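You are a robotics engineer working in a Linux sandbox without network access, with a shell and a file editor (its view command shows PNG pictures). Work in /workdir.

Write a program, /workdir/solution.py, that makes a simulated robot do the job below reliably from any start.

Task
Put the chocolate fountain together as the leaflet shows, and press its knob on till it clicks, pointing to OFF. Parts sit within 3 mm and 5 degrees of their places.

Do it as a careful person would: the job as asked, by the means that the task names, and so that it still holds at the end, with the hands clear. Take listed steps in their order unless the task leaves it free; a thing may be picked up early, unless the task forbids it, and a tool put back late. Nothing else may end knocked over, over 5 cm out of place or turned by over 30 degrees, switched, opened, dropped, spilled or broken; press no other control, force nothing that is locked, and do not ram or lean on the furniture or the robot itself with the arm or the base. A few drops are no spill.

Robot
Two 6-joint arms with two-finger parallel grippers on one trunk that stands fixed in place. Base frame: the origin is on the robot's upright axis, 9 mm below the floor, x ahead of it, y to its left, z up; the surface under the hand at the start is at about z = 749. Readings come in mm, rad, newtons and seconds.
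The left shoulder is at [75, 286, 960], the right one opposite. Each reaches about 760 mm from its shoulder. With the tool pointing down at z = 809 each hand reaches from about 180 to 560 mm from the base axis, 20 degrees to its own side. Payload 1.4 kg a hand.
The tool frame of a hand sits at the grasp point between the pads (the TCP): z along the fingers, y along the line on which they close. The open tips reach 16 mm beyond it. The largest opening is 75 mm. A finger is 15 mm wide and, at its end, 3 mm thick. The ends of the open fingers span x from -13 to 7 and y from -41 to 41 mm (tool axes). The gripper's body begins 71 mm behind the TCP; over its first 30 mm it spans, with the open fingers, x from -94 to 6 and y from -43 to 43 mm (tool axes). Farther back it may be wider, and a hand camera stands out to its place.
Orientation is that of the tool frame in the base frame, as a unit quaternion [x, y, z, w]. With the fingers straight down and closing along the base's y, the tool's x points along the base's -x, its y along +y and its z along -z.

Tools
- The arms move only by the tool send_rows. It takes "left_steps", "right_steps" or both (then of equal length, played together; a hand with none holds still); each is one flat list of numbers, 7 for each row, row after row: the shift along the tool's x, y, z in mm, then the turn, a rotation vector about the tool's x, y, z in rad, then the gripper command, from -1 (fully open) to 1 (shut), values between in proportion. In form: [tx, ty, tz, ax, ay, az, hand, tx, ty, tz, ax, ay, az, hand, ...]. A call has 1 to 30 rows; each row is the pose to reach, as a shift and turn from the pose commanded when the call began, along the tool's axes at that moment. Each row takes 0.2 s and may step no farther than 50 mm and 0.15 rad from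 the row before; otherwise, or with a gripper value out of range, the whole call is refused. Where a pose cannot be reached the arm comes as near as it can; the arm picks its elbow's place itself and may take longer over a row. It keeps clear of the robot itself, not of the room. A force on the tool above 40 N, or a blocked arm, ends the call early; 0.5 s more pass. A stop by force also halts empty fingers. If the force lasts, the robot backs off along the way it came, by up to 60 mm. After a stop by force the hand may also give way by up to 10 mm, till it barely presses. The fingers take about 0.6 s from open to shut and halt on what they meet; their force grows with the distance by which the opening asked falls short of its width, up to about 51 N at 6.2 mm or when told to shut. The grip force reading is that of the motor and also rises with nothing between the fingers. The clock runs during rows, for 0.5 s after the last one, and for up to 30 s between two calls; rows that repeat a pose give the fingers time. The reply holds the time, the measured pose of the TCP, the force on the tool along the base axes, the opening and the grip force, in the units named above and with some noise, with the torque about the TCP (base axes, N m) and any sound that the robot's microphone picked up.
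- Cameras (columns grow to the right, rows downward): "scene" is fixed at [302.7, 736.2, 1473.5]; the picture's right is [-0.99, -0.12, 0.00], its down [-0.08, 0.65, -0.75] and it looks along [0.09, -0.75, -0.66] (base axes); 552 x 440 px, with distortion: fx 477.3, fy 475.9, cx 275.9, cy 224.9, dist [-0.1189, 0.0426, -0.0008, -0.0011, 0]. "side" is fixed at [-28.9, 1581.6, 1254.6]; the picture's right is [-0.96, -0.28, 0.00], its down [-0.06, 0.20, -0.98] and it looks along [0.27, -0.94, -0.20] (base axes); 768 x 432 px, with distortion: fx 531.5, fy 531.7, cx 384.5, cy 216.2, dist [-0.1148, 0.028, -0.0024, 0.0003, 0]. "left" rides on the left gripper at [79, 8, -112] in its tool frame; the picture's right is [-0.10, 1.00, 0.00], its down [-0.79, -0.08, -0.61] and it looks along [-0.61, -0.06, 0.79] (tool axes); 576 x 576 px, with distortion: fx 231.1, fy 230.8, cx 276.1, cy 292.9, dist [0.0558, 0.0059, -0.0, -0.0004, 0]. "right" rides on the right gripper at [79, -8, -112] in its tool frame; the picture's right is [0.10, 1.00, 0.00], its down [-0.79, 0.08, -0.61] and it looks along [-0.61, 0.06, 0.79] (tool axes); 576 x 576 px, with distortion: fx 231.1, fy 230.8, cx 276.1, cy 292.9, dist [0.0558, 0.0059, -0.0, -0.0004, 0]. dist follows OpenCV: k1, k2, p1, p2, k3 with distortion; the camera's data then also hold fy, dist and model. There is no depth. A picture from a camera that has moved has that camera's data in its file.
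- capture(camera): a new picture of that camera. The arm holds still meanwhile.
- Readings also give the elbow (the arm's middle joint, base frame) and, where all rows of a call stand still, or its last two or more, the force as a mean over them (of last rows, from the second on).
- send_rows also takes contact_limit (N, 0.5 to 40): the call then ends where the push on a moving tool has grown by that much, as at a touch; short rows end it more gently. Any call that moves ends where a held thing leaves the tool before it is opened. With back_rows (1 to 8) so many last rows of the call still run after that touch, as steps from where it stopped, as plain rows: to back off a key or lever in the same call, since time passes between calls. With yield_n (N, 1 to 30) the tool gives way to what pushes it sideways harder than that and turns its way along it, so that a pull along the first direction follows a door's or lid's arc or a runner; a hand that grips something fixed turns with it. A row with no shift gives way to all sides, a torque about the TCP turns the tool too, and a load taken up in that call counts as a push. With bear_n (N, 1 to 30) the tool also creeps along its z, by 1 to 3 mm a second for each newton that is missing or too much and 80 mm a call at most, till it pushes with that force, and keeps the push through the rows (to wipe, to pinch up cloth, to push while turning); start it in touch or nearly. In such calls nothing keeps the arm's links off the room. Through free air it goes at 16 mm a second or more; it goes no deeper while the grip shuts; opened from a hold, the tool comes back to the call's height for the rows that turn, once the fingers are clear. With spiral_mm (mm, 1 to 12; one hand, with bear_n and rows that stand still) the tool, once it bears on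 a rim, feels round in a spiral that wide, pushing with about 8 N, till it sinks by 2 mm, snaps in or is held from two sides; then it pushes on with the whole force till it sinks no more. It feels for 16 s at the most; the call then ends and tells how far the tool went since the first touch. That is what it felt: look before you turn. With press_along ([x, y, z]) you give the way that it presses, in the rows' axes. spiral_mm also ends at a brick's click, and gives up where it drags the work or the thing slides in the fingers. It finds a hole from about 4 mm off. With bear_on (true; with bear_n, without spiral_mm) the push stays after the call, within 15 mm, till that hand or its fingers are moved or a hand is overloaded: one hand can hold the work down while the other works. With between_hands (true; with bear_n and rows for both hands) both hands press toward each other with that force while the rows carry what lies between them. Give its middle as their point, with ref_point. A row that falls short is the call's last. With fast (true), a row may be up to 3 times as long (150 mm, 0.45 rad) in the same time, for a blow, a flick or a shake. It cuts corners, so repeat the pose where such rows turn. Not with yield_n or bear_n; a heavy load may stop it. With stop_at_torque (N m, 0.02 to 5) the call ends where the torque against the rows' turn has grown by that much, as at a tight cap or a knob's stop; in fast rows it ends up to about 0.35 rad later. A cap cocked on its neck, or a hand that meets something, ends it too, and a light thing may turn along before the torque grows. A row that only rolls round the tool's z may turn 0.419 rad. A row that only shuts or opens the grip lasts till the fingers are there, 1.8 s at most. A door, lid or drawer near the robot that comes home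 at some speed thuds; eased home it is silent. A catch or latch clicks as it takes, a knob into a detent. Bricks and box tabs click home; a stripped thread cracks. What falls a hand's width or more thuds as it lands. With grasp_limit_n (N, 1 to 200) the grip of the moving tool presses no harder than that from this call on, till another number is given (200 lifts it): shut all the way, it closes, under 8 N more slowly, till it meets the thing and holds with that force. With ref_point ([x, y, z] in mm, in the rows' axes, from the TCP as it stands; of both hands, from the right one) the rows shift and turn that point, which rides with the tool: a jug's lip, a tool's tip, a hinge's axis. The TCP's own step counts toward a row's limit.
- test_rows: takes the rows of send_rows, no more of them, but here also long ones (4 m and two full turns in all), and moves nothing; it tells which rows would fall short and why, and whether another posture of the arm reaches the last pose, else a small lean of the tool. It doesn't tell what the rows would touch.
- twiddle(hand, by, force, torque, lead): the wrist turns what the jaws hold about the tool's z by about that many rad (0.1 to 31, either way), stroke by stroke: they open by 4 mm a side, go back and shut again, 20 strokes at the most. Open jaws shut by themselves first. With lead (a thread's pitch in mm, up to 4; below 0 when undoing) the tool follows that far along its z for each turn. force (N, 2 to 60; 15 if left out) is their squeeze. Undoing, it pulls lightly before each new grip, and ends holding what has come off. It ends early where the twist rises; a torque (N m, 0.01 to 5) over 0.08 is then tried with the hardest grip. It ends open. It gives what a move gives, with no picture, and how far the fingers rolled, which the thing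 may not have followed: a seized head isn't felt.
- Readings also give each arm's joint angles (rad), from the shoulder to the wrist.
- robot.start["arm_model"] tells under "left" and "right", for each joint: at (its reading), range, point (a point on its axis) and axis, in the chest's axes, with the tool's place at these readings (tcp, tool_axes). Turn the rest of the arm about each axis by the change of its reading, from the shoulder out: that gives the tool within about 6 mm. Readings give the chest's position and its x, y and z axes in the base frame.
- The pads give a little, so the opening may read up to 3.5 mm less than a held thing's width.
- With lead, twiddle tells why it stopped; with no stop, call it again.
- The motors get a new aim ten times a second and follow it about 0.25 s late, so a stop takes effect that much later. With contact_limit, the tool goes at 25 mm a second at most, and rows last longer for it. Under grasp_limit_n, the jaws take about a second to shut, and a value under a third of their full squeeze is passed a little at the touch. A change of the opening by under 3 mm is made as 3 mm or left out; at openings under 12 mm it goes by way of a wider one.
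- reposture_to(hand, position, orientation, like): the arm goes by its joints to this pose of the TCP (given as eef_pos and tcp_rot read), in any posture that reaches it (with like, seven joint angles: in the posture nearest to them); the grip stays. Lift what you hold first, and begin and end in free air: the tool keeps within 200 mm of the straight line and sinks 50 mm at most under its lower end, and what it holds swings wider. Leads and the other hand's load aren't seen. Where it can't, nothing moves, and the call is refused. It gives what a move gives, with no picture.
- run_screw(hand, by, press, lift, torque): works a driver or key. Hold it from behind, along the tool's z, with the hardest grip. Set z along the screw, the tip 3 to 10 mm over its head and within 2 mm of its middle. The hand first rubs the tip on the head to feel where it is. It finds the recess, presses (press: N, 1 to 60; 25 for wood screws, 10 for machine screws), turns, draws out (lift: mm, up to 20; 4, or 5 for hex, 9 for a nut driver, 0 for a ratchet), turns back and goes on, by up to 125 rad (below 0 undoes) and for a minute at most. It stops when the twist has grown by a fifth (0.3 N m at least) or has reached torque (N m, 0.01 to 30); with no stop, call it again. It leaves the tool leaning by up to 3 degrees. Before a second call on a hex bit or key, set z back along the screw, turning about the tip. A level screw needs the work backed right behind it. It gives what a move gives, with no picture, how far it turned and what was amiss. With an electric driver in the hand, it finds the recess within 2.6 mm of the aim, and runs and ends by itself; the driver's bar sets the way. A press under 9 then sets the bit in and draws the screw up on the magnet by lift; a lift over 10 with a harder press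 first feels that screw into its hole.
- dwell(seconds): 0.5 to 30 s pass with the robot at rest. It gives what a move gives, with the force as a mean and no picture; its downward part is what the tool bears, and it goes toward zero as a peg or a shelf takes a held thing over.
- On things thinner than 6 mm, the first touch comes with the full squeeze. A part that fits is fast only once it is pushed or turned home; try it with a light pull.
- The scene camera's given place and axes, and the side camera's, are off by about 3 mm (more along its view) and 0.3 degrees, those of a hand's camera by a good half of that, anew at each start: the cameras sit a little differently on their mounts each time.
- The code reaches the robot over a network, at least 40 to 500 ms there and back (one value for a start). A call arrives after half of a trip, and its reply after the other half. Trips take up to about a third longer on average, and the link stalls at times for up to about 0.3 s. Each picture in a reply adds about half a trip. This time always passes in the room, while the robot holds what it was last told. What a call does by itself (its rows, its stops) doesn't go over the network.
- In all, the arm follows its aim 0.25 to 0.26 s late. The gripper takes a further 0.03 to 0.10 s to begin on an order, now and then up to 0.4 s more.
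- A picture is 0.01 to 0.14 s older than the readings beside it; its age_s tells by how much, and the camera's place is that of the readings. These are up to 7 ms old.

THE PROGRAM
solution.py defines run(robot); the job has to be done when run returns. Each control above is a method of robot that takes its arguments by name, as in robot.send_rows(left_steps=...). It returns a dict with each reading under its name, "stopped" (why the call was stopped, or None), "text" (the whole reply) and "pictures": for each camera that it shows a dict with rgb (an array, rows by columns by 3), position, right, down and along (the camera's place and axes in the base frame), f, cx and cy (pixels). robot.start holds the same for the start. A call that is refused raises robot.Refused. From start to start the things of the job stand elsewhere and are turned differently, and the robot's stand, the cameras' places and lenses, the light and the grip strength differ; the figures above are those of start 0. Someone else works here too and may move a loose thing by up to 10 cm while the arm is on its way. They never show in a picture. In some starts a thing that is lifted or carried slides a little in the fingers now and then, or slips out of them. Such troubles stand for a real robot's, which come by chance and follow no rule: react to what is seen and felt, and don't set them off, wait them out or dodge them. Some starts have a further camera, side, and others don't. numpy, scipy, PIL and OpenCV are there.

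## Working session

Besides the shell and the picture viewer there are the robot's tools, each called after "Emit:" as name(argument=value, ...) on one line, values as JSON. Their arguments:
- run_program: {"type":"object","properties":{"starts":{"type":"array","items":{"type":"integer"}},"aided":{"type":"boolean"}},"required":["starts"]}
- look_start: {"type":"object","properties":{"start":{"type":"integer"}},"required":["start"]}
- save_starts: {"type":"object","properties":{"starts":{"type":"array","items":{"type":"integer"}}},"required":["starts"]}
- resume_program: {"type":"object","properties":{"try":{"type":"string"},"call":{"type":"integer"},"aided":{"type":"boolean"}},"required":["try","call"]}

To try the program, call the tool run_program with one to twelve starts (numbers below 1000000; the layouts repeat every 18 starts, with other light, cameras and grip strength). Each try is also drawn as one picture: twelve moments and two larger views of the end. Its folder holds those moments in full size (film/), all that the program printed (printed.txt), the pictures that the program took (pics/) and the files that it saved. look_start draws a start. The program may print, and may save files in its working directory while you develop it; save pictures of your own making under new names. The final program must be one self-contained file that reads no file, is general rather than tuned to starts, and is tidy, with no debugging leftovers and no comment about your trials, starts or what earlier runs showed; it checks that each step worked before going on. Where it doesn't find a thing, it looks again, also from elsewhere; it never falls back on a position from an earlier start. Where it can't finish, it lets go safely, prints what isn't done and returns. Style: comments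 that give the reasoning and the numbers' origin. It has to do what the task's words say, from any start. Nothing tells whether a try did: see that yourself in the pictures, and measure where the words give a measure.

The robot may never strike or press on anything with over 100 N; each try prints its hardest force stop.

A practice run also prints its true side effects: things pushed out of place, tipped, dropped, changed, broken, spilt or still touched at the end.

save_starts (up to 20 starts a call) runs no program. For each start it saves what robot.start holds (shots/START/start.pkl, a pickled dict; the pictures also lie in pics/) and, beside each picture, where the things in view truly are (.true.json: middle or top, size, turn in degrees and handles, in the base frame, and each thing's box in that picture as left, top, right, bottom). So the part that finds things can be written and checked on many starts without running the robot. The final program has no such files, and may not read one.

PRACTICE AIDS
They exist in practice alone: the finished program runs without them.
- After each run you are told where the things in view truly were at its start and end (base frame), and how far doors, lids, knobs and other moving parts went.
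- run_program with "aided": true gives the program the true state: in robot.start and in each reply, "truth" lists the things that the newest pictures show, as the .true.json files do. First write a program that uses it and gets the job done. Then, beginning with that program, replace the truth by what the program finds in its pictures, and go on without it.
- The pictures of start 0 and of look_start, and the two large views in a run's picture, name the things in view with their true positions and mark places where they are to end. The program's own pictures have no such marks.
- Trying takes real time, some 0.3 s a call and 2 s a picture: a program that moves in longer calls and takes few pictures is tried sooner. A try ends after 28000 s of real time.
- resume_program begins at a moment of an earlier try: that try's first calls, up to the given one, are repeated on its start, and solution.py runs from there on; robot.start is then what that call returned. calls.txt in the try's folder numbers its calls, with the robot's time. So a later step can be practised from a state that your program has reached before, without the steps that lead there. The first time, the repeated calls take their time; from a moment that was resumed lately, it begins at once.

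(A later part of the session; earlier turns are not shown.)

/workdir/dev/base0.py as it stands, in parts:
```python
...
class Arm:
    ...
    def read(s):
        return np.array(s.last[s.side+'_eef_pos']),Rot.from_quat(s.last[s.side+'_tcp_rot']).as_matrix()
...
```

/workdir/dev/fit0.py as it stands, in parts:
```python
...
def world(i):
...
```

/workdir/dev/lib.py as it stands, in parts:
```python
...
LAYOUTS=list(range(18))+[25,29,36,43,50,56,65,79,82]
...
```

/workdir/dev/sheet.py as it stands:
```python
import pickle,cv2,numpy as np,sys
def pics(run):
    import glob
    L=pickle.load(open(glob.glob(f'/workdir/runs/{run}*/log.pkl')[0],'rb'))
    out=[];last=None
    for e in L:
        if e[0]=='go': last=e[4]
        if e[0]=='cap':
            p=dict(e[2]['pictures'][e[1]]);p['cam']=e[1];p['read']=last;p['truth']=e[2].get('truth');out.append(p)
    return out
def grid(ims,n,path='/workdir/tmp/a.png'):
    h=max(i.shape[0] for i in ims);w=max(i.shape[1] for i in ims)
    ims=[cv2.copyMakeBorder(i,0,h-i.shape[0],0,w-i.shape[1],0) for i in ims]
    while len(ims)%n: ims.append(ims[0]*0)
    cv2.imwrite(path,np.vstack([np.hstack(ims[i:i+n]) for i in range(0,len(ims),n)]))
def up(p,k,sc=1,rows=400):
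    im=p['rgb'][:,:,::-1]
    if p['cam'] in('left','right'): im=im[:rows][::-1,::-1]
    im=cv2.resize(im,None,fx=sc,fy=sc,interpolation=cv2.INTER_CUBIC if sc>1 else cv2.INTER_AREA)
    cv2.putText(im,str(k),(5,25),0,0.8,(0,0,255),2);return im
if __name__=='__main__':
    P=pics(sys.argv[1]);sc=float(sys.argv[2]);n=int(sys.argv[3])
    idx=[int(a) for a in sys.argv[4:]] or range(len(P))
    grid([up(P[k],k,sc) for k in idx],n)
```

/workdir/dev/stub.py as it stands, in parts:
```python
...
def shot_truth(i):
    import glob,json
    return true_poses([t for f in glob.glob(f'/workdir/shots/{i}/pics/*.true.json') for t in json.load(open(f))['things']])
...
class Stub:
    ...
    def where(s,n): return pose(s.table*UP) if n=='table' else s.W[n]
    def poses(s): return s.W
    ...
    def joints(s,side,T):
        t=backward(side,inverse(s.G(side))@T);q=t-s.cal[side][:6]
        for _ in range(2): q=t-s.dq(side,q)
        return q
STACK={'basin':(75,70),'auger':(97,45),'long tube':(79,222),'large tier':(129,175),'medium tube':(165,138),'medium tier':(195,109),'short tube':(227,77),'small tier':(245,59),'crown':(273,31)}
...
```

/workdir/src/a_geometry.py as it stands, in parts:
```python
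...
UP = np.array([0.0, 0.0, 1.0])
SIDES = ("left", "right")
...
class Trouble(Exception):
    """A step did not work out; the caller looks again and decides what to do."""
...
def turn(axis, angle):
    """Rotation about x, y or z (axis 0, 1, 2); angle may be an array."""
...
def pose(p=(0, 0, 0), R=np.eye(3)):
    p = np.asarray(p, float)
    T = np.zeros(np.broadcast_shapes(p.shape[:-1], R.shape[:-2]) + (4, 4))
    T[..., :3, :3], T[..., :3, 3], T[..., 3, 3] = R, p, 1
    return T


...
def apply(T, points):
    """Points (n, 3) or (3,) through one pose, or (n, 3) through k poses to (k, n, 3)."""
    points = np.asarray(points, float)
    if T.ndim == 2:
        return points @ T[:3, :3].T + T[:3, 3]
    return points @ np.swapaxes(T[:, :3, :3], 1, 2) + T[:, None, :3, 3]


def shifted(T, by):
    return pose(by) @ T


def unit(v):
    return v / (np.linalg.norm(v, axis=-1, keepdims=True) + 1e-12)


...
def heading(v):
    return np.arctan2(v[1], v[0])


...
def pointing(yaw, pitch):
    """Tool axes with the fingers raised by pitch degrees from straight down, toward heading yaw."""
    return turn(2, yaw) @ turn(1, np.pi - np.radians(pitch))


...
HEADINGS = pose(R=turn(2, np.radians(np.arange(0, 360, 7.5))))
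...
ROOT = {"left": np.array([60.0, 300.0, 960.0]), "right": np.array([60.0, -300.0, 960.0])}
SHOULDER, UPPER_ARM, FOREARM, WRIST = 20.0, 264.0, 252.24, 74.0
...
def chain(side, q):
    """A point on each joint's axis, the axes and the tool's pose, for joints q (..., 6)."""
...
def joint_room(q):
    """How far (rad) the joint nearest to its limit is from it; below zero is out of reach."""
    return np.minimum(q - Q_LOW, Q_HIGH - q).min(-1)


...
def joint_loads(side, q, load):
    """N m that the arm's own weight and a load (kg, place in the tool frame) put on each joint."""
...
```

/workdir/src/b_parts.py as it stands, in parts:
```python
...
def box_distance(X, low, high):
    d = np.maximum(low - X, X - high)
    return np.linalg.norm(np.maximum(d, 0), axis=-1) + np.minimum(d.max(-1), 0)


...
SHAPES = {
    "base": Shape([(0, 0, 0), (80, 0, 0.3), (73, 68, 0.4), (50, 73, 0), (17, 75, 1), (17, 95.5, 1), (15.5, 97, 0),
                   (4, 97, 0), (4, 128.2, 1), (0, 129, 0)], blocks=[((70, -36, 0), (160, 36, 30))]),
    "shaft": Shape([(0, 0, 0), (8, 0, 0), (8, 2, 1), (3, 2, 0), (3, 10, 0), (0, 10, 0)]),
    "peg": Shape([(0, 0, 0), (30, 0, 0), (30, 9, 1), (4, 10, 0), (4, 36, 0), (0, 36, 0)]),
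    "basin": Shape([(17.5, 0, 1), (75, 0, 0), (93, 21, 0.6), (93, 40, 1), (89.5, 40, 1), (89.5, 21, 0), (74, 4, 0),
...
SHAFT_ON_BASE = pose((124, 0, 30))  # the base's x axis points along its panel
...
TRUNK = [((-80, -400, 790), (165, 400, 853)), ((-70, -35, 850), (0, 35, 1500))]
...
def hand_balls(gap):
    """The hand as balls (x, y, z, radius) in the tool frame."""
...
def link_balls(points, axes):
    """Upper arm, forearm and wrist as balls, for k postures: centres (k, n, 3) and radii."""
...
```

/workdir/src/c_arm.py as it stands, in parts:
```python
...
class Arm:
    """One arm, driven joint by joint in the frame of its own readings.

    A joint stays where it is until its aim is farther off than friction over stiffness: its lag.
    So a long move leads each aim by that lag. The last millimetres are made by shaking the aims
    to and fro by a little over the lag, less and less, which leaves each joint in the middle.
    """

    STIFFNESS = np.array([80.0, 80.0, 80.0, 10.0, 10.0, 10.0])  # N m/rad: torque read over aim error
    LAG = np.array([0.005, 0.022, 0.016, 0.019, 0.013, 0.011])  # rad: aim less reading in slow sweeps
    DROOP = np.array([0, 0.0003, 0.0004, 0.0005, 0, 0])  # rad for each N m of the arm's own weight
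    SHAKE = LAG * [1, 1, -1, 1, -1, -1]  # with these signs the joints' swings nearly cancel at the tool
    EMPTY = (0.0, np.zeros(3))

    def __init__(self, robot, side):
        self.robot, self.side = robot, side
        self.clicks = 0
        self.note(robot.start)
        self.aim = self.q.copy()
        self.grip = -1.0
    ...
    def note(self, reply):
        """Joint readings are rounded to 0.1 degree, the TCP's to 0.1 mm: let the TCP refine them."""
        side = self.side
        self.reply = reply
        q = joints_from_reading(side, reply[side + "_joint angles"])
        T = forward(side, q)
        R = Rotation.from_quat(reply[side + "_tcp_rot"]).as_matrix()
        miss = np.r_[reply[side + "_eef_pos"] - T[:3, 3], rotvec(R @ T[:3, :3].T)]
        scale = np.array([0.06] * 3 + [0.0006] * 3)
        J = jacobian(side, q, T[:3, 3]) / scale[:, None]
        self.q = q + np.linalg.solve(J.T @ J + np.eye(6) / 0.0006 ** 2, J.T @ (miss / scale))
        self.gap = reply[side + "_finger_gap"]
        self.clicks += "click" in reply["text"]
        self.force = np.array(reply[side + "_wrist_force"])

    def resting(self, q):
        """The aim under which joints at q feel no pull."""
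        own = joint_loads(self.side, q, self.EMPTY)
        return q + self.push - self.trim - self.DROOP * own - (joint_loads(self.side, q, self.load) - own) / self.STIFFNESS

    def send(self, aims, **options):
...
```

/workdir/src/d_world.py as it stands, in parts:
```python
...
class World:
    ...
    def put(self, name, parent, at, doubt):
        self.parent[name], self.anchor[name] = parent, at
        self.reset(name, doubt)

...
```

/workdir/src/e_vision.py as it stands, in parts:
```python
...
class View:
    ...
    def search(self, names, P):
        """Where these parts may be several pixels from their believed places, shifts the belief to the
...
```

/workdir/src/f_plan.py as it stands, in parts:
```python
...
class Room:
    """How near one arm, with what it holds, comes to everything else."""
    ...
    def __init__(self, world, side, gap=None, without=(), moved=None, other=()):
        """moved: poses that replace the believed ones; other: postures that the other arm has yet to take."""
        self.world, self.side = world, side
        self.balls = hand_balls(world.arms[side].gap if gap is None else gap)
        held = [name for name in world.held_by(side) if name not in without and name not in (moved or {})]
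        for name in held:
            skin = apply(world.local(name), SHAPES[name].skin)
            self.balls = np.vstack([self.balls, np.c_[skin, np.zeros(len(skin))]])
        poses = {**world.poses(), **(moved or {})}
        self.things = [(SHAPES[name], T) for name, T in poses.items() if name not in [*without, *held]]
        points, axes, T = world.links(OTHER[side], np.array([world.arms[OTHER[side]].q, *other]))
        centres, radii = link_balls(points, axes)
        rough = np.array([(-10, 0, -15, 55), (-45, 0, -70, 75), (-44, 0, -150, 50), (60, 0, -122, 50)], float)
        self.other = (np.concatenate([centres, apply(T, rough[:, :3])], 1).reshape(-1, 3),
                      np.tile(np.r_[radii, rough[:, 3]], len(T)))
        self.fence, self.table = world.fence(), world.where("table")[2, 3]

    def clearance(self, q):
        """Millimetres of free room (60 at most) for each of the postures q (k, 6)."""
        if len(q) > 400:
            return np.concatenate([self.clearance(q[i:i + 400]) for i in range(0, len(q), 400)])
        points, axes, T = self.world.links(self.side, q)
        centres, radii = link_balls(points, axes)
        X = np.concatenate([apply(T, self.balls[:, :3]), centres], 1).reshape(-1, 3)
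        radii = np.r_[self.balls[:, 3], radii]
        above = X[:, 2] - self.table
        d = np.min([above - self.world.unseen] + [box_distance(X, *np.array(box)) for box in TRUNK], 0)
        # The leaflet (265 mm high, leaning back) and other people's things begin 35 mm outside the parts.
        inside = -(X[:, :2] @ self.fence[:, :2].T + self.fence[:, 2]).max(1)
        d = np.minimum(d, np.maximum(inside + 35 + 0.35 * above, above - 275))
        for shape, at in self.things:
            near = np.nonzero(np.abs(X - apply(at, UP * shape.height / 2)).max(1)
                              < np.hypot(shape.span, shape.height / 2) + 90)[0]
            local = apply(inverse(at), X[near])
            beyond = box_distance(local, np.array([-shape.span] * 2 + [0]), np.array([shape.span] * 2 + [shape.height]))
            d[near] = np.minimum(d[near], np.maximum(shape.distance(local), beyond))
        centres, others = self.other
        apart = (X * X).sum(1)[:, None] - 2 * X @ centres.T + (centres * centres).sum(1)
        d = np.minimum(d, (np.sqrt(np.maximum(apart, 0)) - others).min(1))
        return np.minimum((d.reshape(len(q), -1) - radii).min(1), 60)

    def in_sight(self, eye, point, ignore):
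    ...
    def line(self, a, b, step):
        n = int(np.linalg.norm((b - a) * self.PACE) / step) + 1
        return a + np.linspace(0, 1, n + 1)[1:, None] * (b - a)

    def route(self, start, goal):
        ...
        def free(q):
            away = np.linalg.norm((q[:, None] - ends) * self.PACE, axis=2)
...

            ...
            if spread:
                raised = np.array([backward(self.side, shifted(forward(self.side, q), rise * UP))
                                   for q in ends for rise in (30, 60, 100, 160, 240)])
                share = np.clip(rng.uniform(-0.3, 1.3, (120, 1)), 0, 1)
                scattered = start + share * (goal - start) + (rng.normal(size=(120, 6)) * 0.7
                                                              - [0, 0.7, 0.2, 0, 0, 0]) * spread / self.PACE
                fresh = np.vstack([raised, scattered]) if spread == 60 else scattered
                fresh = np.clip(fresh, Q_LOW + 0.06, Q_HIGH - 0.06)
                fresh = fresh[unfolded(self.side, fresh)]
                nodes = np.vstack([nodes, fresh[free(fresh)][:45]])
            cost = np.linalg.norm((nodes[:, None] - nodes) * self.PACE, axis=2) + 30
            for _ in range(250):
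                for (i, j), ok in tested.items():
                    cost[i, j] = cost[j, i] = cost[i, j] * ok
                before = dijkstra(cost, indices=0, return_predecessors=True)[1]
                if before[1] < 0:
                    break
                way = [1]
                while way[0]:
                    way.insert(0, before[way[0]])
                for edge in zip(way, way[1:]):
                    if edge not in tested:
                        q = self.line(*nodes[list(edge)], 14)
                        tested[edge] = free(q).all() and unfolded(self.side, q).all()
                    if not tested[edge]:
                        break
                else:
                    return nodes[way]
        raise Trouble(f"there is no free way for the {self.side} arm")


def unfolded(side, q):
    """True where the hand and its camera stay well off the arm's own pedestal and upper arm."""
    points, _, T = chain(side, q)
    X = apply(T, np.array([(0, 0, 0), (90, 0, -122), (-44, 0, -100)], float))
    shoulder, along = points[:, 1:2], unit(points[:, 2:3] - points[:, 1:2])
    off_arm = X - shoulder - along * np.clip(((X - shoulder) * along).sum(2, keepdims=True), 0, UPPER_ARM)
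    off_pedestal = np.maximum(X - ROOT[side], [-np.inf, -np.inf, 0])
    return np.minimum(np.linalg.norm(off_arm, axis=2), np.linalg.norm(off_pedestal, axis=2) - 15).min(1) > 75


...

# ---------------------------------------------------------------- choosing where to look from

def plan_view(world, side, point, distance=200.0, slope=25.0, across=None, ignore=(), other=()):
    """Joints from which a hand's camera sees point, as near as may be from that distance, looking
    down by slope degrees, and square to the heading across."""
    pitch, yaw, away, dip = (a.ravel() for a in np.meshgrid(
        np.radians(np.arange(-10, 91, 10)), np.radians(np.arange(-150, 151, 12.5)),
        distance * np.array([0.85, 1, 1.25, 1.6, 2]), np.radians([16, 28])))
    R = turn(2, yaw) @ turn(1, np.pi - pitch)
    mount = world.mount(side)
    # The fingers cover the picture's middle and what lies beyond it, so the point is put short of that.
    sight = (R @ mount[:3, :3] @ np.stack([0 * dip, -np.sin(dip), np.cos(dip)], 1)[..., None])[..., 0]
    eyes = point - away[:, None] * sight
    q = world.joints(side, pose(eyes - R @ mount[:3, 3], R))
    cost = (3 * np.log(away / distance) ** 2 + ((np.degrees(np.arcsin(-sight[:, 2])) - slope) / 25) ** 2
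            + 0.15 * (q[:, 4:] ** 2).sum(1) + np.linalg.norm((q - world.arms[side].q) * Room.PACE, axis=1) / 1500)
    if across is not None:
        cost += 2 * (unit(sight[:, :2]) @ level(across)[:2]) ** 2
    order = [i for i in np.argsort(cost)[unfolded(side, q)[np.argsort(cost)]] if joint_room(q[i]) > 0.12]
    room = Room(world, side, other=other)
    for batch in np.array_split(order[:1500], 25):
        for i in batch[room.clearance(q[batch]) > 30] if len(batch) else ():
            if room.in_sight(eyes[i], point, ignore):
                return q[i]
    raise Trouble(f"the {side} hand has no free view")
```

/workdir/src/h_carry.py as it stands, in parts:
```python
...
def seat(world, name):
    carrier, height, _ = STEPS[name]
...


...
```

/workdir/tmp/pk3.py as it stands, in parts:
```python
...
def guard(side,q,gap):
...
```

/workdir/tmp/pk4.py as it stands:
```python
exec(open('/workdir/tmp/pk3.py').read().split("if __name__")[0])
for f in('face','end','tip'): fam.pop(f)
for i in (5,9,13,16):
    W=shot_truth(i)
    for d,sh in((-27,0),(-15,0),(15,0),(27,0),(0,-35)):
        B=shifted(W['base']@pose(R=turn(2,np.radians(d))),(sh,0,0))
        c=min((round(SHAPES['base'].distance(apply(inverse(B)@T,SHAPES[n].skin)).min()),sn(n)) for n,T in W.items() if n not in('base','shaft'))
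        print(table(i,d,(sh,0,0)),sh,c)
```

```bash
cd /workdir && cp -r src /workdir/tmp/src_v1
cat > tmp/s1.py <<'EOF'
import re,glob,collections,numpy as np
D=collections.defaultdict(list)
order='basin auger lotu lati metu meti shtu smti crown knob'.split()
def sn(n): return ''.join(p[:2] for p in n.split()) if ' ' in n else n[:5]
import sys
for f in [f for a in sys.argv[1:] for f in glob.glob(f'/workdir/runs/{a}/printed.txt')]:
    cur=None
    for l in open(f):
        m=re.search(r'TAKE (.*) (left|right)',l)
        if m: cur=sn(m[1]);side=m[2];ph='pre'
        if cur is None or cur=='base': continue
        if 'gap 0 ->' in l: ph='held'
        elif ' gap ' in l and ph=='held': ph='post'
        m=re.search(r'look#\d+ (\w+) (.*)',l)
        if m:
            for n,a,b in re.findall(r'(\w+):(\d+)/(\d+)',m[2]):
                if n==cur: D[n,ph+('' if m[1]==side else '2')].append(int(a))
                elif int(b)>=40: D[n,'table' if n not in order or order.index(n)>order.index(cur) else 'stack'].append(int(a))
for n in ['base','peg']+order: print(n,' '.join(f"{p}:{'/'.join(str(int(x)) for x in np.percentile(D[n,p],[0,10,50]))}({len(D[n,p])})" for p in('table','pre','held','held2','post','post2','stack') if D[n,p]))
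EOF
python3 tmp/s1.py '018*'; python3 - <<'EOF'
import pickle
L=pickle.load(open('/workdir/runs/018_start1/log.pkl','rb'))
for e in L:
    if e[0]=='go' and 'snap' in e[4]['text']: print({k:v for k,v in e[4].items() if k not in('pictures','truth')})
EOF
cat dev/aims.py tmp/r5.py
```

```text
base table:17/45/58(86)
peg table:63/64/71(12)
basin pre:43/59/87(8) held:68/73/79(17) held2:55/61/74(13) post:84/84/86(4) post2:67/69/79(4) stack:23/55/81(110)
auger table:57/57/64(8) pre:62/63/70(8) held:65/73/77(16) held2:52/56/62(12) post:70/70/73(4) post2:50/51/59(4)
lotu table:51/60/72(21) pre:57/57/73(8) held:53/53/66(20) held2:27/36/59(16) post:61/61/63(3) post2:51/53/62(3) stack:68/68/74(5)
lati table:67/70/75(30) pre:58/61/68(6) held:46/48/54(8) held2:46/46/54(6) post:47/47/48(2) post2:62/62/63(2) stack:41/56/63(25)
metu table:55/56/71(18) pre:68/69/73(4) held:57/59/65(8) held2:49/52/60(6) post:76/76/79(2) post2:51/51/55(2) stack:60/67/80(9)
meti table:0/59/86(13) pre:74/75/79(4) held:57/57/68(8) held2:48/50/65(6) post:69/70/74(2) post2:79/79/83(2) stack:48/56/69(48)
shtu table:62/72/80(29) pre:66/66/71(4) held:62/63/72(8) held2:54/57/65(6) post:80/80/81(2) post2:68/68/69(2) stack:57/62/77(18)
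smti table:73/79/86(40) pre:83/85/93(4) held:61/66/81(8) held2:57/61/74(6) post:72/72/73(2) post2:84/84/87(2) stack:59/72/78(16)
crown table:46/60/75(29) pre:72/73/79(4) held:63/69/74(8) held2:44/48/62(6) post:79/79/81(2) post2:73/73/76(2)
knob pre:55/56/64(4) held:54/55/60(8) held2:53/55/60(6)
{'stopped': None, 'text': "clock: 1010.7\nleft_eef_pos: [399.9, -73.4, 884.2]\nleft_tcp_rot: [0.613, 0.623, -0.339, 0.349]\nleft_wrist_force: [-4.4, 2.4, -1.0]\nleft_moment: [-0.03, -0.08, 0.08]\nleft_finger_gap: 74.9\nleft_finger_force: 0.1\nleft_joint angles: [0.649, 0.525, 0.0, 1.813, 0.017, 0.843, -0.592]\nleft_elbow: [181.1, 207.7, 1188.0]\nright_eef_pos: [384.7, -203.6, 796.1]\nright_tcp_rot: [0.092, 0.923, -0.02, 0.373]\nright_wrist_force: [0.0, 1.0, 12.2]\nright_moment: [-0.1, -0.56, -0.05]\nright_finger_gap: 10.9\nright_finger_force: 52.6\nright_joint angles: [0.417, 0.237, 0.0, 2.574, -0.351, 1.953, 0.478]\nright_elbow: [135.0, -266.9, 1217.0]\nright joints allow a turn about the tool's z of: [1.571, -2.793]\nchest position: [-0.2, 0.1, 959.9]\nchest axes: [[1.0, 0.0, 0.0002], [0.0, 1.0, -0.0001], [-0.0002, 0.0001, 1.0]]\nheard: snap", 'clock': 1010.7, 'left_eef_pos': [399.9, -73.4, 884.2], 'left_tcp_rot': [0.613, 0.623, -0.339, 0.349], 'left_wrist_force': [-4.4, 2.4, -1.0], 'left_moment': [-0.03, -0.08, 0.08], 'left_finger_gap': 74.9, 'left_finger_force': 0.1, 'left_joint angles': [0.649, 0.525, 0.0, 1.813, 0.017, 0.843, -0.592], 'left_elbow': [181.1, 207.7, 1188.0], 'right_eef_pos': [384.7, -203.6, 796.1], 'right_tcp_rot': [0.092, 0.923, -0.02, 0.373], 'right_wrist_force': [0.0, 1.0, 12.2], 'right_moment': [-0.1, -0.56, -0.05], 'right_finger_gap': 10.9, 'right_finger_force': 52.6, 'right_joint angles': [0.417, 0.237, 0.0, 2.574, -0.351, 1.953, 0.478], 'right_elbow': [135.0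, -266.9, 1217.0], "right joints allow a turn about the tool's z of": [1.571, -2.793], 'chest position': [-0.2, 0.1, 959.9], 'chest axes': [[1.0, 0.0, 0.0002], [0.0, 1.0, -0.0001], [-0.0002, 0.0001, 1.0]], 'heard': 'snap'}
exec(open('/workdir/dev/lib.py').read())
def calls(r):
    R=Run(r);A={s:Arm(FakeRobot(R.start),s) for s in SIDES};T={s:forward(s,A[s].q) for s in SIDES};out=[]
    for e in R.log:
        if e[0]!='go': continue
        if e[1]=='reposture_to': T[e[2]['hand']]=pose(e[2]['position'],Rotation.from_quat(e[2]['orientation']).as_matrix());continue
        s='left' if 'left_steps' in e[2] else 'right';rows=np.reshape(e[2][s+'_steps'],(-1,7));P=T[s]@pose(rows[:,:3],rotation(rows[:,3:6]));T[s]=P[-1]
        q0=A[s].q;A[s].note(e[4]);st=R.state[max(k for k in R.state if k<e[3])]
        out.append(dict(run=r,n=e[3],side=s,aims=backward(s,P),q0=q0,q=A[s].q,held=st[4][0] if rows[-1,6]==1 and st[4] else None,tag=st[3],text=e[4]['text'],F=A[s].force))
    return out
if __name__=='__main__':
    C=sum([calls(os.path.basename(d)) for a in sys.argv[1:] for d in sorted(glob.glob(f'/workdir/runs/{a}'))],[]);pickle.dump(C,open('/workdir/tmp/calls.pkl','wb'));print(len(C))
exec(open('/workdir/dev/lib.py').read())
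import re
C=pickle.load(open('/workdir/tmp/calls.pkl','rb'))
def trunk(c):
    p,a,T=chain(c['side'],c['aims']);B=hand_balls(40);ce,ra=link_balls(p,a);X=np.concatenate([apply(T,B[:,:3]),ce],1);d=box_distance(X,*np.array(TRUNK[0]))-np.r_[B[:,3],ra]
    return d.min(1),d.argmin(1)-len(B),X[np.arange(len(d)),d.argmin(1)]
for c in C:
    d,i,X=trunk(c);m=re.search(r'row (\d+) \(',c['text'])
    if m: k=int(m[1])-1;print('FAIL',c['run'],c['n'],d[max(k-2,0):k+1],i[k],X[k],c['aims'][k])
    elif d.min()<22: print('ok',c['run'],c['n'],round(d.min()),i[d.argmin()],X[d.argmin()])
D=[]
for c in C:
    a=c['aims']
    if len(a)>=4 and np.allclose((a[-2]-a[-1])[1:],Arm.SHAKE[1:],atol=1e-3) and c['tag']!='press':
        own=joint_loads(c['side'],c['q'],Arm.EMPTY);l=joint_loads(c['side'],c['q'],(SHAPES[c['held']].kg,np.zeros(3)))-own if c['held'] else 0*own
        sw=sum(np.abs(a[-1::-2]-a[-1]).max(1)<1e-4)
        if c['held'] not in('basin',): D.append((own,l,1000*(c['q']-a[-1]),1000*(a[-1]-c['q0']),sw,len(a),c['held'] is not None))
own,l,e,mv,sw,n,h=(np.array(x) for x in zip(*D));free=(sw>=9)|((sw*2==n)&(sw>5))
np.set_printoptions(precision=2)
for j in range(1,6):
  for nm,m in(('free',free),('short',~free)):
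    X=np.c_[np.ones(len(e)),own[:,j],l[:,j]*1000/Arm.STIFFNESS[j],np.tanh(mv[:,j]/15)][m];y=e[m,j];k=np.abs(y-X[:,2])<16
    b=np.linalg.lstsq(X[k],y[k],rcond=None)[0];r=(y-X@b)[k];o=X[k,1];hi=o>np.median(o)
    print('j',j+1,nm,k.sum(),'const/own/load/dir',b,'own range',np.percentile(o,[5,50,95]),'sd lo/hi',r[~hi].std().round(1),r[hi].std().round(1))
```

```bash
cd /workdir && python3 - <<'EOF'
import re
def sub(f,a,b,n=1):
    t=open(f).read();assert t.count(a)>=1,(f,a);open(f,'w').write(t.replace(a,b) if n==0 else t.replace(a,b,n))
f='src/c_arm.py'
sub(f,"""    DROOP = np.array([0, 0.0003, 0.0004, 0.0005, 0, 0])  # rad for each N m of the arm's own weight
""","""    DROOP = np.array([0, 0.0045, 0.0013, 0.0015, 0, 0])  # rad: reading less aim after shaking ...
    RISE = np.array([0, 0.0004, 0, 0, 0, 0])  # ... and this much less for each N m of the arm's own weight
""")
sub(f,'''self.clicks += "click" in reply["text"]''','''self.clicks += any(sound in str(reply.get("heard")) for sound in ("click", "snap"))''')
sub(f,'''        own = joint_loads(self.side, q, self.EMPTY)
        return q + self.push - self.trim - self.DROOP * own - (joint_loads(self.side, q, self.load) - own) / self.STIFFNESS
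''','''        droop = self.trim + self.DROOP - self.RISE * joint_loads(self.side, q, self.EMPTY)
        return q + self.push - droop - give(self.side, q, self.load)
''')
t=open(f).read().rstrip('\n')+'''


def give(side, q, load):
    """How far the joints give under a load; aims that far beyond them press down with its weight."""
    return (joint_loads(side, q, load) - joint_loads(side, q, Arm.EMPTY)) / Arm.STIFFNESS
'''
open(f,'w').write(t)

f='src/f_plan.py'
sub(f,'''        self.balls = hand_balls(world.arms[side].gap if gap is None else gap)
''','''        self.hand = hand_balls(world.arms[side].gap if gap is None else gap)
        self.balls = self.hand.copy()
''')
sub(f,'''        return np.minimum((d.reshape(len(q), -1) - radii).min(1), 60)
''','''        return np.minimum((d.reshape(len(q), -1) - radii).min(1), np.minimum(3 * guard(self.side, q, self.hand), 60))
''')
sub(f,'''                fresh = fresh[unfolded(self.side, fresh)]
''','')
sub(f,'''                        q = self.line(*nodes[list(edge)], 14)
                        tested[edge] = free(q).all() and unfolded(self.side, q).all()
''','''                        tested[edge] = free(self.line(*nodes[list(edge)], 14)).all()
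''')
t=open(f).read()
a=t.index('def unfolded');b=t.index('# ---------------------------------------------------------------- choosing where to look from')
t=t[:a]+'''def guard(side, q, hand):
    """How far (mm) postures q stay from what the robot's own guard forbids, which goes by the readings:
    the hand near the plate, the upper arm or the pedestal, and the camera folded onto the wrist.
    The distances are those at which test_rows begins to object."""
    points, axes, T = chain(side, q)
    centres, radii = link_balls(points, axes)
    X = np.concatenate([apply(T, hand[:, :3]), centres[:, -3:]], 1)
    radii = np.r_[hand[:, 3] - 9 * (hand[:, 0] > 80), radii[-3:]]  # it takes the camera to be smaller
    shoulder, along = points[:, 1:2], unit(points[:, 2:3] - points[:, 1:2])
    off_arm = X - shoulder - along * np.clip(((X - shoulder) * along).sum(2, keepdims=True), 0, UPPER_ARM)
    off_pedestal = np.maximum(X - ROOT[side], [-np.inf, -np.inf, 0])
    room = np.min([box_distance(X, *np.array(TRUNK[0])) - 8, np.linalg.norm(off_arm, axis=2) - 58,
                   np.linalg.norm(off_pedestal, axis=2) - 66], 0) - radii
    return np.minimum(room.min(1), 100 * np.maximum(1.0 - q[:, 4] * np.sign(q[:, 5]), 1.8 - np.abs(q[:, 5])))


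# ---------------------------------------------------------------- choosing a grasp

BACK_OFF = pose((0, 0, -55))
HARDEST_PRESS = 30.0  # N; push fits take up to 25


class Grasp:
    """The tool's pose in a part's frame, with the width held and the opening to come with."""

    def __init__(self, pitch, on_part, on_pad, width, gap, cost=0.0):
        R = pointing(0.0, pitch)
        self.hold = pose(on_part - R @ on_pad, R)
        self.pitch, self.width, self.gap, self.cost = pitch, width, gap, cost


def by_the_tips(pitch, floor, *rest):
    """A grasp that keeps the fingertips, which span x from -3 to 8, above a height on the part."""
    x = 2.5 + 5 * np.clip(pitch / 40, -1, 1)
    dip = max((corner - x) * np.sin(np.radians(pitch)) for corner in (-3, 8))
    return Grasp(pitch, (floor + dip) * UP, (x, 0, 16), *rest)


def grasps(name):
    h = SHAPES[name].height
    if name == "base":  # by the boss that carries the basin
        return [by_the_tips(p, 79, 34, 70, abs(p - 25) / 40) for p in range(0, 56, 5)]
    if name == "basin":  # by the rim, with the finger inside just short of the sloping floor
        return [Grasp(p, (0, s * 91.2, 31), (0, 0, 6), 3.5, 30, abs(p - 35) / 30) for p in range(0, 56, 5) for s in (-1, 1)]
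    if name == "auger":
        return [Grasp(p, UP * z, (0, 0, -3), 23, 60, abs(p - 60) / 40 + abs(z - 110) / 100)
                for p in range(30, 86, 5) for z in (110, 140, 165)]
    if name == "knob":  # best by the faces of its fin; its disc can be taken from any side
        return ([by_the_tips(p, 10, 12, 42, abs(p) / 80) for p in range(-40, 61, 5)]
                + [by_the_tips(p, 0, 32, 42, 1.5) for p in (-35, -30, -25, -15, 0, 15, 30, 40, 50)])
    if "tier" in name:  # by the collar, which is only 13 mm high: the tips stay 3 mm over the cone
        lowest = [7.5 * np.sin(a) + 10 * np.cos(a) for a in np.radians(range(30, 65, 2))]
        return [Grasp(p, UP * (h - 10 + low), (0, 0, 6), 46, 75, abs(p - 50) / 40) for p, low in zip(range(30, 65, 2), lowest)]
    if name == "crown":
        return [Grasp(p, UP * 29, (0, 0, 2), 56, 75, abs(p - 45) / 40) for p in range(0, 86, 5)]
    return [Grasp(p, UP * (h - 12), (0, 0, 3), 34, 70, abs(p - 50) / 40) for p in range(0, 86, 5)]


def rate(world, name, T, rise, press=False, moved=None):
    """What it costs to take a part at T, or to leave it there, with room to lift it by rise:
    for each arm, each grasp and each of the HEADINGS by which that is spun about the part's axis."""
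    options = grasps(name)
    tools = (T @ HEADINGS @ np.array([grasp.hold for grasp in options])[:, None]).reshape(-1, 4, 4)
    costs = []
    for side in SIDES:
        room = Room(world, side, options[0].gap, [name], moved)
        room.balls[:, 3] -= np.interp(room.balls[:, 2], [-30, 15], [0, 22])  # the tips are meant to come close
        postures = [world.joints(side, tools @ BACK_OFF)] + [world.joints(side, shifted(tools, h * UP)) for h in (rise, rise / 2, 0)]
        room_left = np.min([joint_room(q) for q in postures], 0)
        spare = np.where(room_left > 0.04, 60.0, -99)
        if press:
            pressed = postures[-1] + give(side, postures[-1], (HARDEST_PRESS / 9.81, 13 * UP))
            spare[(guard(side, pressed, room.hand) < 2) | (joint_room(pressed) < 0.02)] = -99
        for q in postures[::-1]:
            ok = spare > -4
            if ok.any():
                spare[ok] = np.minimum(spare[ok], room.clearance(q[ok]))
        # The hand's model is a little too fat, so it may overlap things by a hair, at a high price.
        cost = (np.interp(spare, [-4, 3, 8, 15, 25], [60, 12, 4, 1.2, 0], left=np.inf)
                + 0.25 / np.clip(room_left, 0.01, 0.35) + 0.5 * (postures[-1][:, 4:] ** 2).sum(1))
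        costs.append(cost.reshape(len(options), -1) + [[grasp.cost / 2] for grasp in options])
    return np.array(costs)


class Move:
    """The cheapest way to take a part and leave it, from the rates at both ends."""

    def __init__(self, name, source, target):
        options = grasps(name)
        if name in ("base", "knob"):  # not round, so they are left with the spin with which they were taken
            off_fin = np.outer([grasp.width == 12 for grasp in options], np.abs(HEADINGS[:, 0, 1]) > 0.01)
            source = target = (source + target) / 2 + np.where(off_fin, np.inf, 0)
        total = source.min(2) + target.min(2)
        i = np.unravel_index(total.argmin(), total.shape)
        self.cost, self.side, self.grasp = total[i], SIDES[i[0]], options[i[1]]
        self.take, self.put = HEADINGS[source[i].argmin()], HEADINGS[target[i].argmin()]


def free_spots(world, name):
    """Places on the table with room round them for a part, the handiest first and some way apart."""
    table, patch = world.where("table")[2, 3], world.patch()
    X = np.array([(x, y, table) for x in range(240, 620, 15) for y in range(-600, 600, 15)])
    room = np.minimum(-(X[:, :2] @ patch.T[:2] + patch[:, 2]).max(1) + 25, 130)
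    for other, T in world.poses().items():
        if other != name:
            room = np.minimum(room, np.linalg.norm(X[:, None, :2] - apply(T, SHAPES[other].skin)[:, :2], axis=2).min(1))
    stretch = np.min([np.abs(np.linalg.norm((X - ROOT[side])[:, :2], axis=1) - 350) for side in SIDES], 0)
    merit = np.where(room > SHAPES[name].radius + 15, room - 0.3 * stretch - 0.3 * np.maximum(330 - X[:, 0], 0), -np.inf)
    while np.isfinite(merit.max()):
        best = X[merit.argmax()]
        merit[np.linalg.norm(X - best, axis=1) < 80] = -np.inf
        yield pose(best)


def plan_carry(world, name, seat, rise, failed=()):
    """The next move for a part, and the spot on the table that it ends on, or None for its seat.

    Where no grasp serves well at both ends, the part is first set down where it can be taken anew.
    Grasps like those of moves that have failed cost more.
    """
    source, target = rate(world, name, world.where(name), 55), rate(world, name, seat, rise, name == "knob")
    for move in failed:
        source[SIDES.index(move.side)] += [[5.0 * (abs(grasp.pitch - move.grasp.pitch) < 8)] for grasp in grasps(name)]
    move, spot = Move(name, source, target), None
    least = move.cost
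    for place in itertools.islice(free_spots(world, name), 6):
        if least <= source.min() + target.min() + 14:
            break
        between = rate(world, name, place, 55)
        for k in range(len(HEADINGS) if name == "knob" else 1):
            there, onward = Move(name, source, np.roll(between, -k, 2)), Move(name, np.roll(between, -k, 2), target)
            if there.cost + onward.cost + 5 < least:
                least, move, spot = there.cost + onward.cost + 5, there, place @ HEADINGS[k]
    if np.isinf(least):
        raise Trouble(f"no grasp takes the {name} to its place")
    return move, spot


'''+t[b:]
t=t.replace('''    order = [i for i in np.argsort(cost)[unfolded(side, q)[np.argsort(cost)]] if joint_room(q[i]) > 0.12]
''','''    order = np.argsort(cost)[joint_room(q[np.argsort(cost)]) > 0.12]
''')
open(f,'w').write(t)
EOF
cat > tmp/pl.py <<'EOF'
exec(open('/workdir/dev/lib.py').read())
def one(i):
    w=Stub(shot_truth(i));out=[];t=time.time()
    for s in SIDES: w.cal[s][13]=-.016
    d={5:-24,9:24,13:-24,16:-24}.get(i,0);w.W['base']=w.W['base']@pose(R=turn(2,np.radians(d)));w.W['shaft']=w.W['base']@SHAFT_ON_BASE
    for n in list(STACK)+['knob']:
        if n=='knob': seat=w.W['base']@pose((124,0,32),turn(2,np.pi));rise=14
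        else: seat=shifted(w.W['base'],STACK[n][0]*UP);rise=STACK[n][1]
        try:
            for k in range(3):
                m,spot=plan_carry(w,n,seat,rise);g=m.grasp;c=m.cost
                if c>9 or k or spot is not None or n=='knob': out.append(f"{sn(n)}:{m.side[0]}{g.pitch}"+(f'w{g.width}y{np.degrees(heading(m.put[:,0])):.0f}' if n=='knob' else '')+f"/{c:.0f}"+('' if spot is None else f'>{spot[0,3]:.0f},{spot[1,3]:.0f}'))
                if spot is None: break
                w.W[n]=spot
        except Trouble: out.append(sn(n)+':NONE')
        w.W[n]=seat
    return f"{i} {' '.join(out)} {time.time()-t:.0f}s"
from multiprocessing import Pool
with Pool(2) as p:
    for r in p.imap(one,[int(a) for a in sys.argv[1:]] or LAYOUTS): print(r)
EOF
python3 tmp/pl.py
```

```text
0 lotu:l15/3>375,150 lotu:l70/3 lati:r30/4>375,150 lati:l60/9 knob:l-10w12y0/3>375,150 knob:r-25w32y112/9 12s
1 lati:r60/10 knob:r-10w12y0/3>375,-450 knob:r-25w32y135/6 9s
2 lati:r60/10 knob:l30w32y-90/4>405,210 knob:l-25w32y-120/9 10s
3 lotu:l65/11 knob:r0w12y180/2>360,-120 knob:l-15w32y-128/7 10s
4 lati:NONE knob:r0w12y0/3>330,75 knob:l-25w32y-158/6 10s
5 lati:r60/10 knob:r-30w32y105/13 7s
6 shtu:l50/15 knob:l50w32y23/9 7s
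7 knob:l-5w12y0/3>435,240 knob:l-15w32y-135/7 9s
8 lati:l60/11 knob:l-25w32y-142/6 8s
9 knob:l30w12y0/3>405,-165 knob:l-25w32y-120/10 9s
10 lati:l60/9 shtu:r55/33 knob:r-5w12y0/4>405,-240 knob:r-15w32y120/7 10s
11 lati:r30/4>360,135 lati:l60/10 knob:l0w32y-135/16 9s
12 lati:r60/10 metu:l60/41>345,60 metu:r50/2 shtu:r5/3>345,60 shtu:r50/1 knob:r10w12y180/2>360,-450 knob:r-15w32y135/5 12s
13 lati:r60/10 knob:r40w32y53/5>390,-15 knob:r-25w32y112/9 11s
14 knob:r-25w32y112/12 8s
15 lati:r60/10 knob:r0w12y0/3>390,-420 knob:r-25w32y112/8 9s
16 lati:l60/9 knob:r30w32y23/4>435,-330 knob:r-25w32y120/7 11s
17 knob:r-15w32y135/7 8s
25 auger:NONE shtu:NONE knob:l50w32y-38/10 6s
29 lati:l60/9 knob:l0w32y-135/17 8s
36 knob:r-15w32y135/7 10s
43 lati:l60/9 knob:l-10w12y0/5>390,285 knob:l-15w32y-135/6 10s
50 knob:r-15w32y98/5>420,-210 knob:r-15w32y135/5 11s
56 lati:r60/9 knob:l30w32y-90/4>390,210 knob:l-30w32y-105/13 12s
65 knob:r45w12y0/3 7s
79 lati:l60/9 knob:r-25w32y128/8 8s
82 shtu:r65/60 knob:l-25w32y-135/5 8s
```

```bash
cd /workdir && python3 - <<'EOF'
def sub(f,a,b,n=1):
    t=open(f).read();assert t.count(a)>=1,(f,a);open(f,'w').write(t.replace(a,b) if n==0 else t.replace(a,b,n))
f='src/f_plan.py'
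sub(f,'''        lowest = [7.5 * np.sin(a) + 10 * np.cos(a) for a in np.radians(range(30, 65, 2))]
        return [Grasp(p, UP * (h - 10 + low), (0, 0, 6), 46, 75, abs(p - 50) / 40) for p, low in zip(range(30, 65, 2), lowest)]
    if name == "crown":
        return [Grasp(p, UP * 29, (0, 0, 2), 56, 75, abs(p - 45) / 40) for p in range(0, 86, 5)]
    return [Grasp(p, UP * (h - 12), (0, 0, 3), 34, 70, abs(p - 50) / 40) for p in range(0, 86, 5)]
''','''        pitches = np.r_[-30:30:10, 30:65:2]
        lowest = 7.5 * np.abs(np.sin(np.radians(pitches))) + 10 * np.cos(np.radians(pitches))
        return [Grasp(p, UP * (h - 10 + low), (0, 0, 6), 46, 75, abs(p - 50) / 40) for p, low in zip(pitches, lowest)]
    pitches = np.r_[-40:20:10, 20:86:5]
    if name == "crown":
        return [Grasp(p, UP * 29, (0, 0, 2), 56, 75, abs(p - 45) / 40) for p in pitches]
    return [Grasp(p, UP * (h - 12), (0, 0, 3), 34, 62, abs(p - 50) / 40) for p in pitches]
''')
EOF
python3 tmp/pl.py 4 10 12 82 25 6; cat > tmp/lay.py <<'EOF'
exec(open('/workdir/dev/lib.py').read())
for i in map(int,sys.argv[1:]):
    W=shot_truth(i);print(i,'z',W['base'][2,3],' '.join(f'{sn(n)}({T[0,3]:.0f},{T[1,3]:.0f})' for n,T in W.items()))
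EOF
python3 tmp/lay.py 4 10 12 82 25 133 43; python3 - <<'EOF'
import cv2,numpy as np,glob
ims=[cv2.imread(glob.glob(f'/workdir/shots/{i}/pics/*scene.png')[0]) for i in (25,82,43,10)]
ims=[cv2.resize(i,(552,440)) for i in ims]
cv2.imwrite('/workdir/tmp/a.png',np.vstack([np.hstack(ims[:2]),np.hstack(ims[2:])]))
EOF
```

```text
4 lati:r-30/9 knob:r0w12y0/3>330,75 knob:l-25w32y-158/6 11s
10 lati:l60/9 shtu:r55/16 knob:r-5w12y0/4>405,-240 knob:r-15w32y120/7 11s
12 lati:r60/10 metu:l60/14>345,60 metu:r50/2 knob:r10w12y180/2>360,-450 knob:r-15w32y135/5 11s
82 shtu:r55/40 knob:l-25w32y-135/5 8s
25 auger:NONE shtu:NONE knob:l50w32y-38/10 6s
6 knob:l50w32y23/9 7s
4 z 735.0 base(460,-136) shaft(336,-126) basin(298,133) lotu(551,-296) lati(220,-414) metu(341,-257) meti(402,-382) shtu(239,-201) smti(530,80) crown(487,-518) auger(531,-373) knob(243,-109) peg(531,-373)
10 z 734.0 base(414,-5) shaft(290,1) basin(328,257) lotu(514,162) lati(235,-315) metu(334,-164) meti(446,-315) shtu(541,-41) smti(498,259) crown(542,-157) auger(579,-287) knob(204,-6) peg(579,-287)
12 z 748.0 base(451,-182) shaft(328,-164) basin(351,62) lotu(567,-310) lati(254,-499) metu(583,-137) meti(514,-465) shtu(216,-360) smti(511,-1) crown(309,-346) auger(456,-334) knob(252,-174) peg(456,-334)
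82 z 731.0 base(467,42) shaft(343,48) basin(380,304) lotu(567,209) lati(288,-268) metu(387,-117) meti(499,-268) shtu(594,6) smti(551,306) crown(594,-110) auger(632,-240) knob(257,41) peg(632,-240)
25 z 740.0 base(540,-47) shaft(459,-140) basin(283,139) lotu(513,111) lati(596,-346) metu(649,98) meti(723,-207) shtu(715,-29) smti(443,181) crown(570,190) auger(842,-132) knob(435,48) peg(842,-132)
133 z 741.0 base(540,-47) shaft(459,-140) basin(283,139) lotu(513,111) lati(596,-346) metu(649,98) meti(723,-207) shtu(715,-29) smti(443,181) crown(570,190) auger(842,-132) knob(435,48) peg(842,-132)
43 z 743.0 base(389,93) shaft(308,-0) basin(131,279) lotu(361,250) lati(444,-206) metu(497,237) meti(571,-67) shtu(563,111) smti(292,321) crown(418,329) auger(690,7) knob(283,187) peg(690,7)
```

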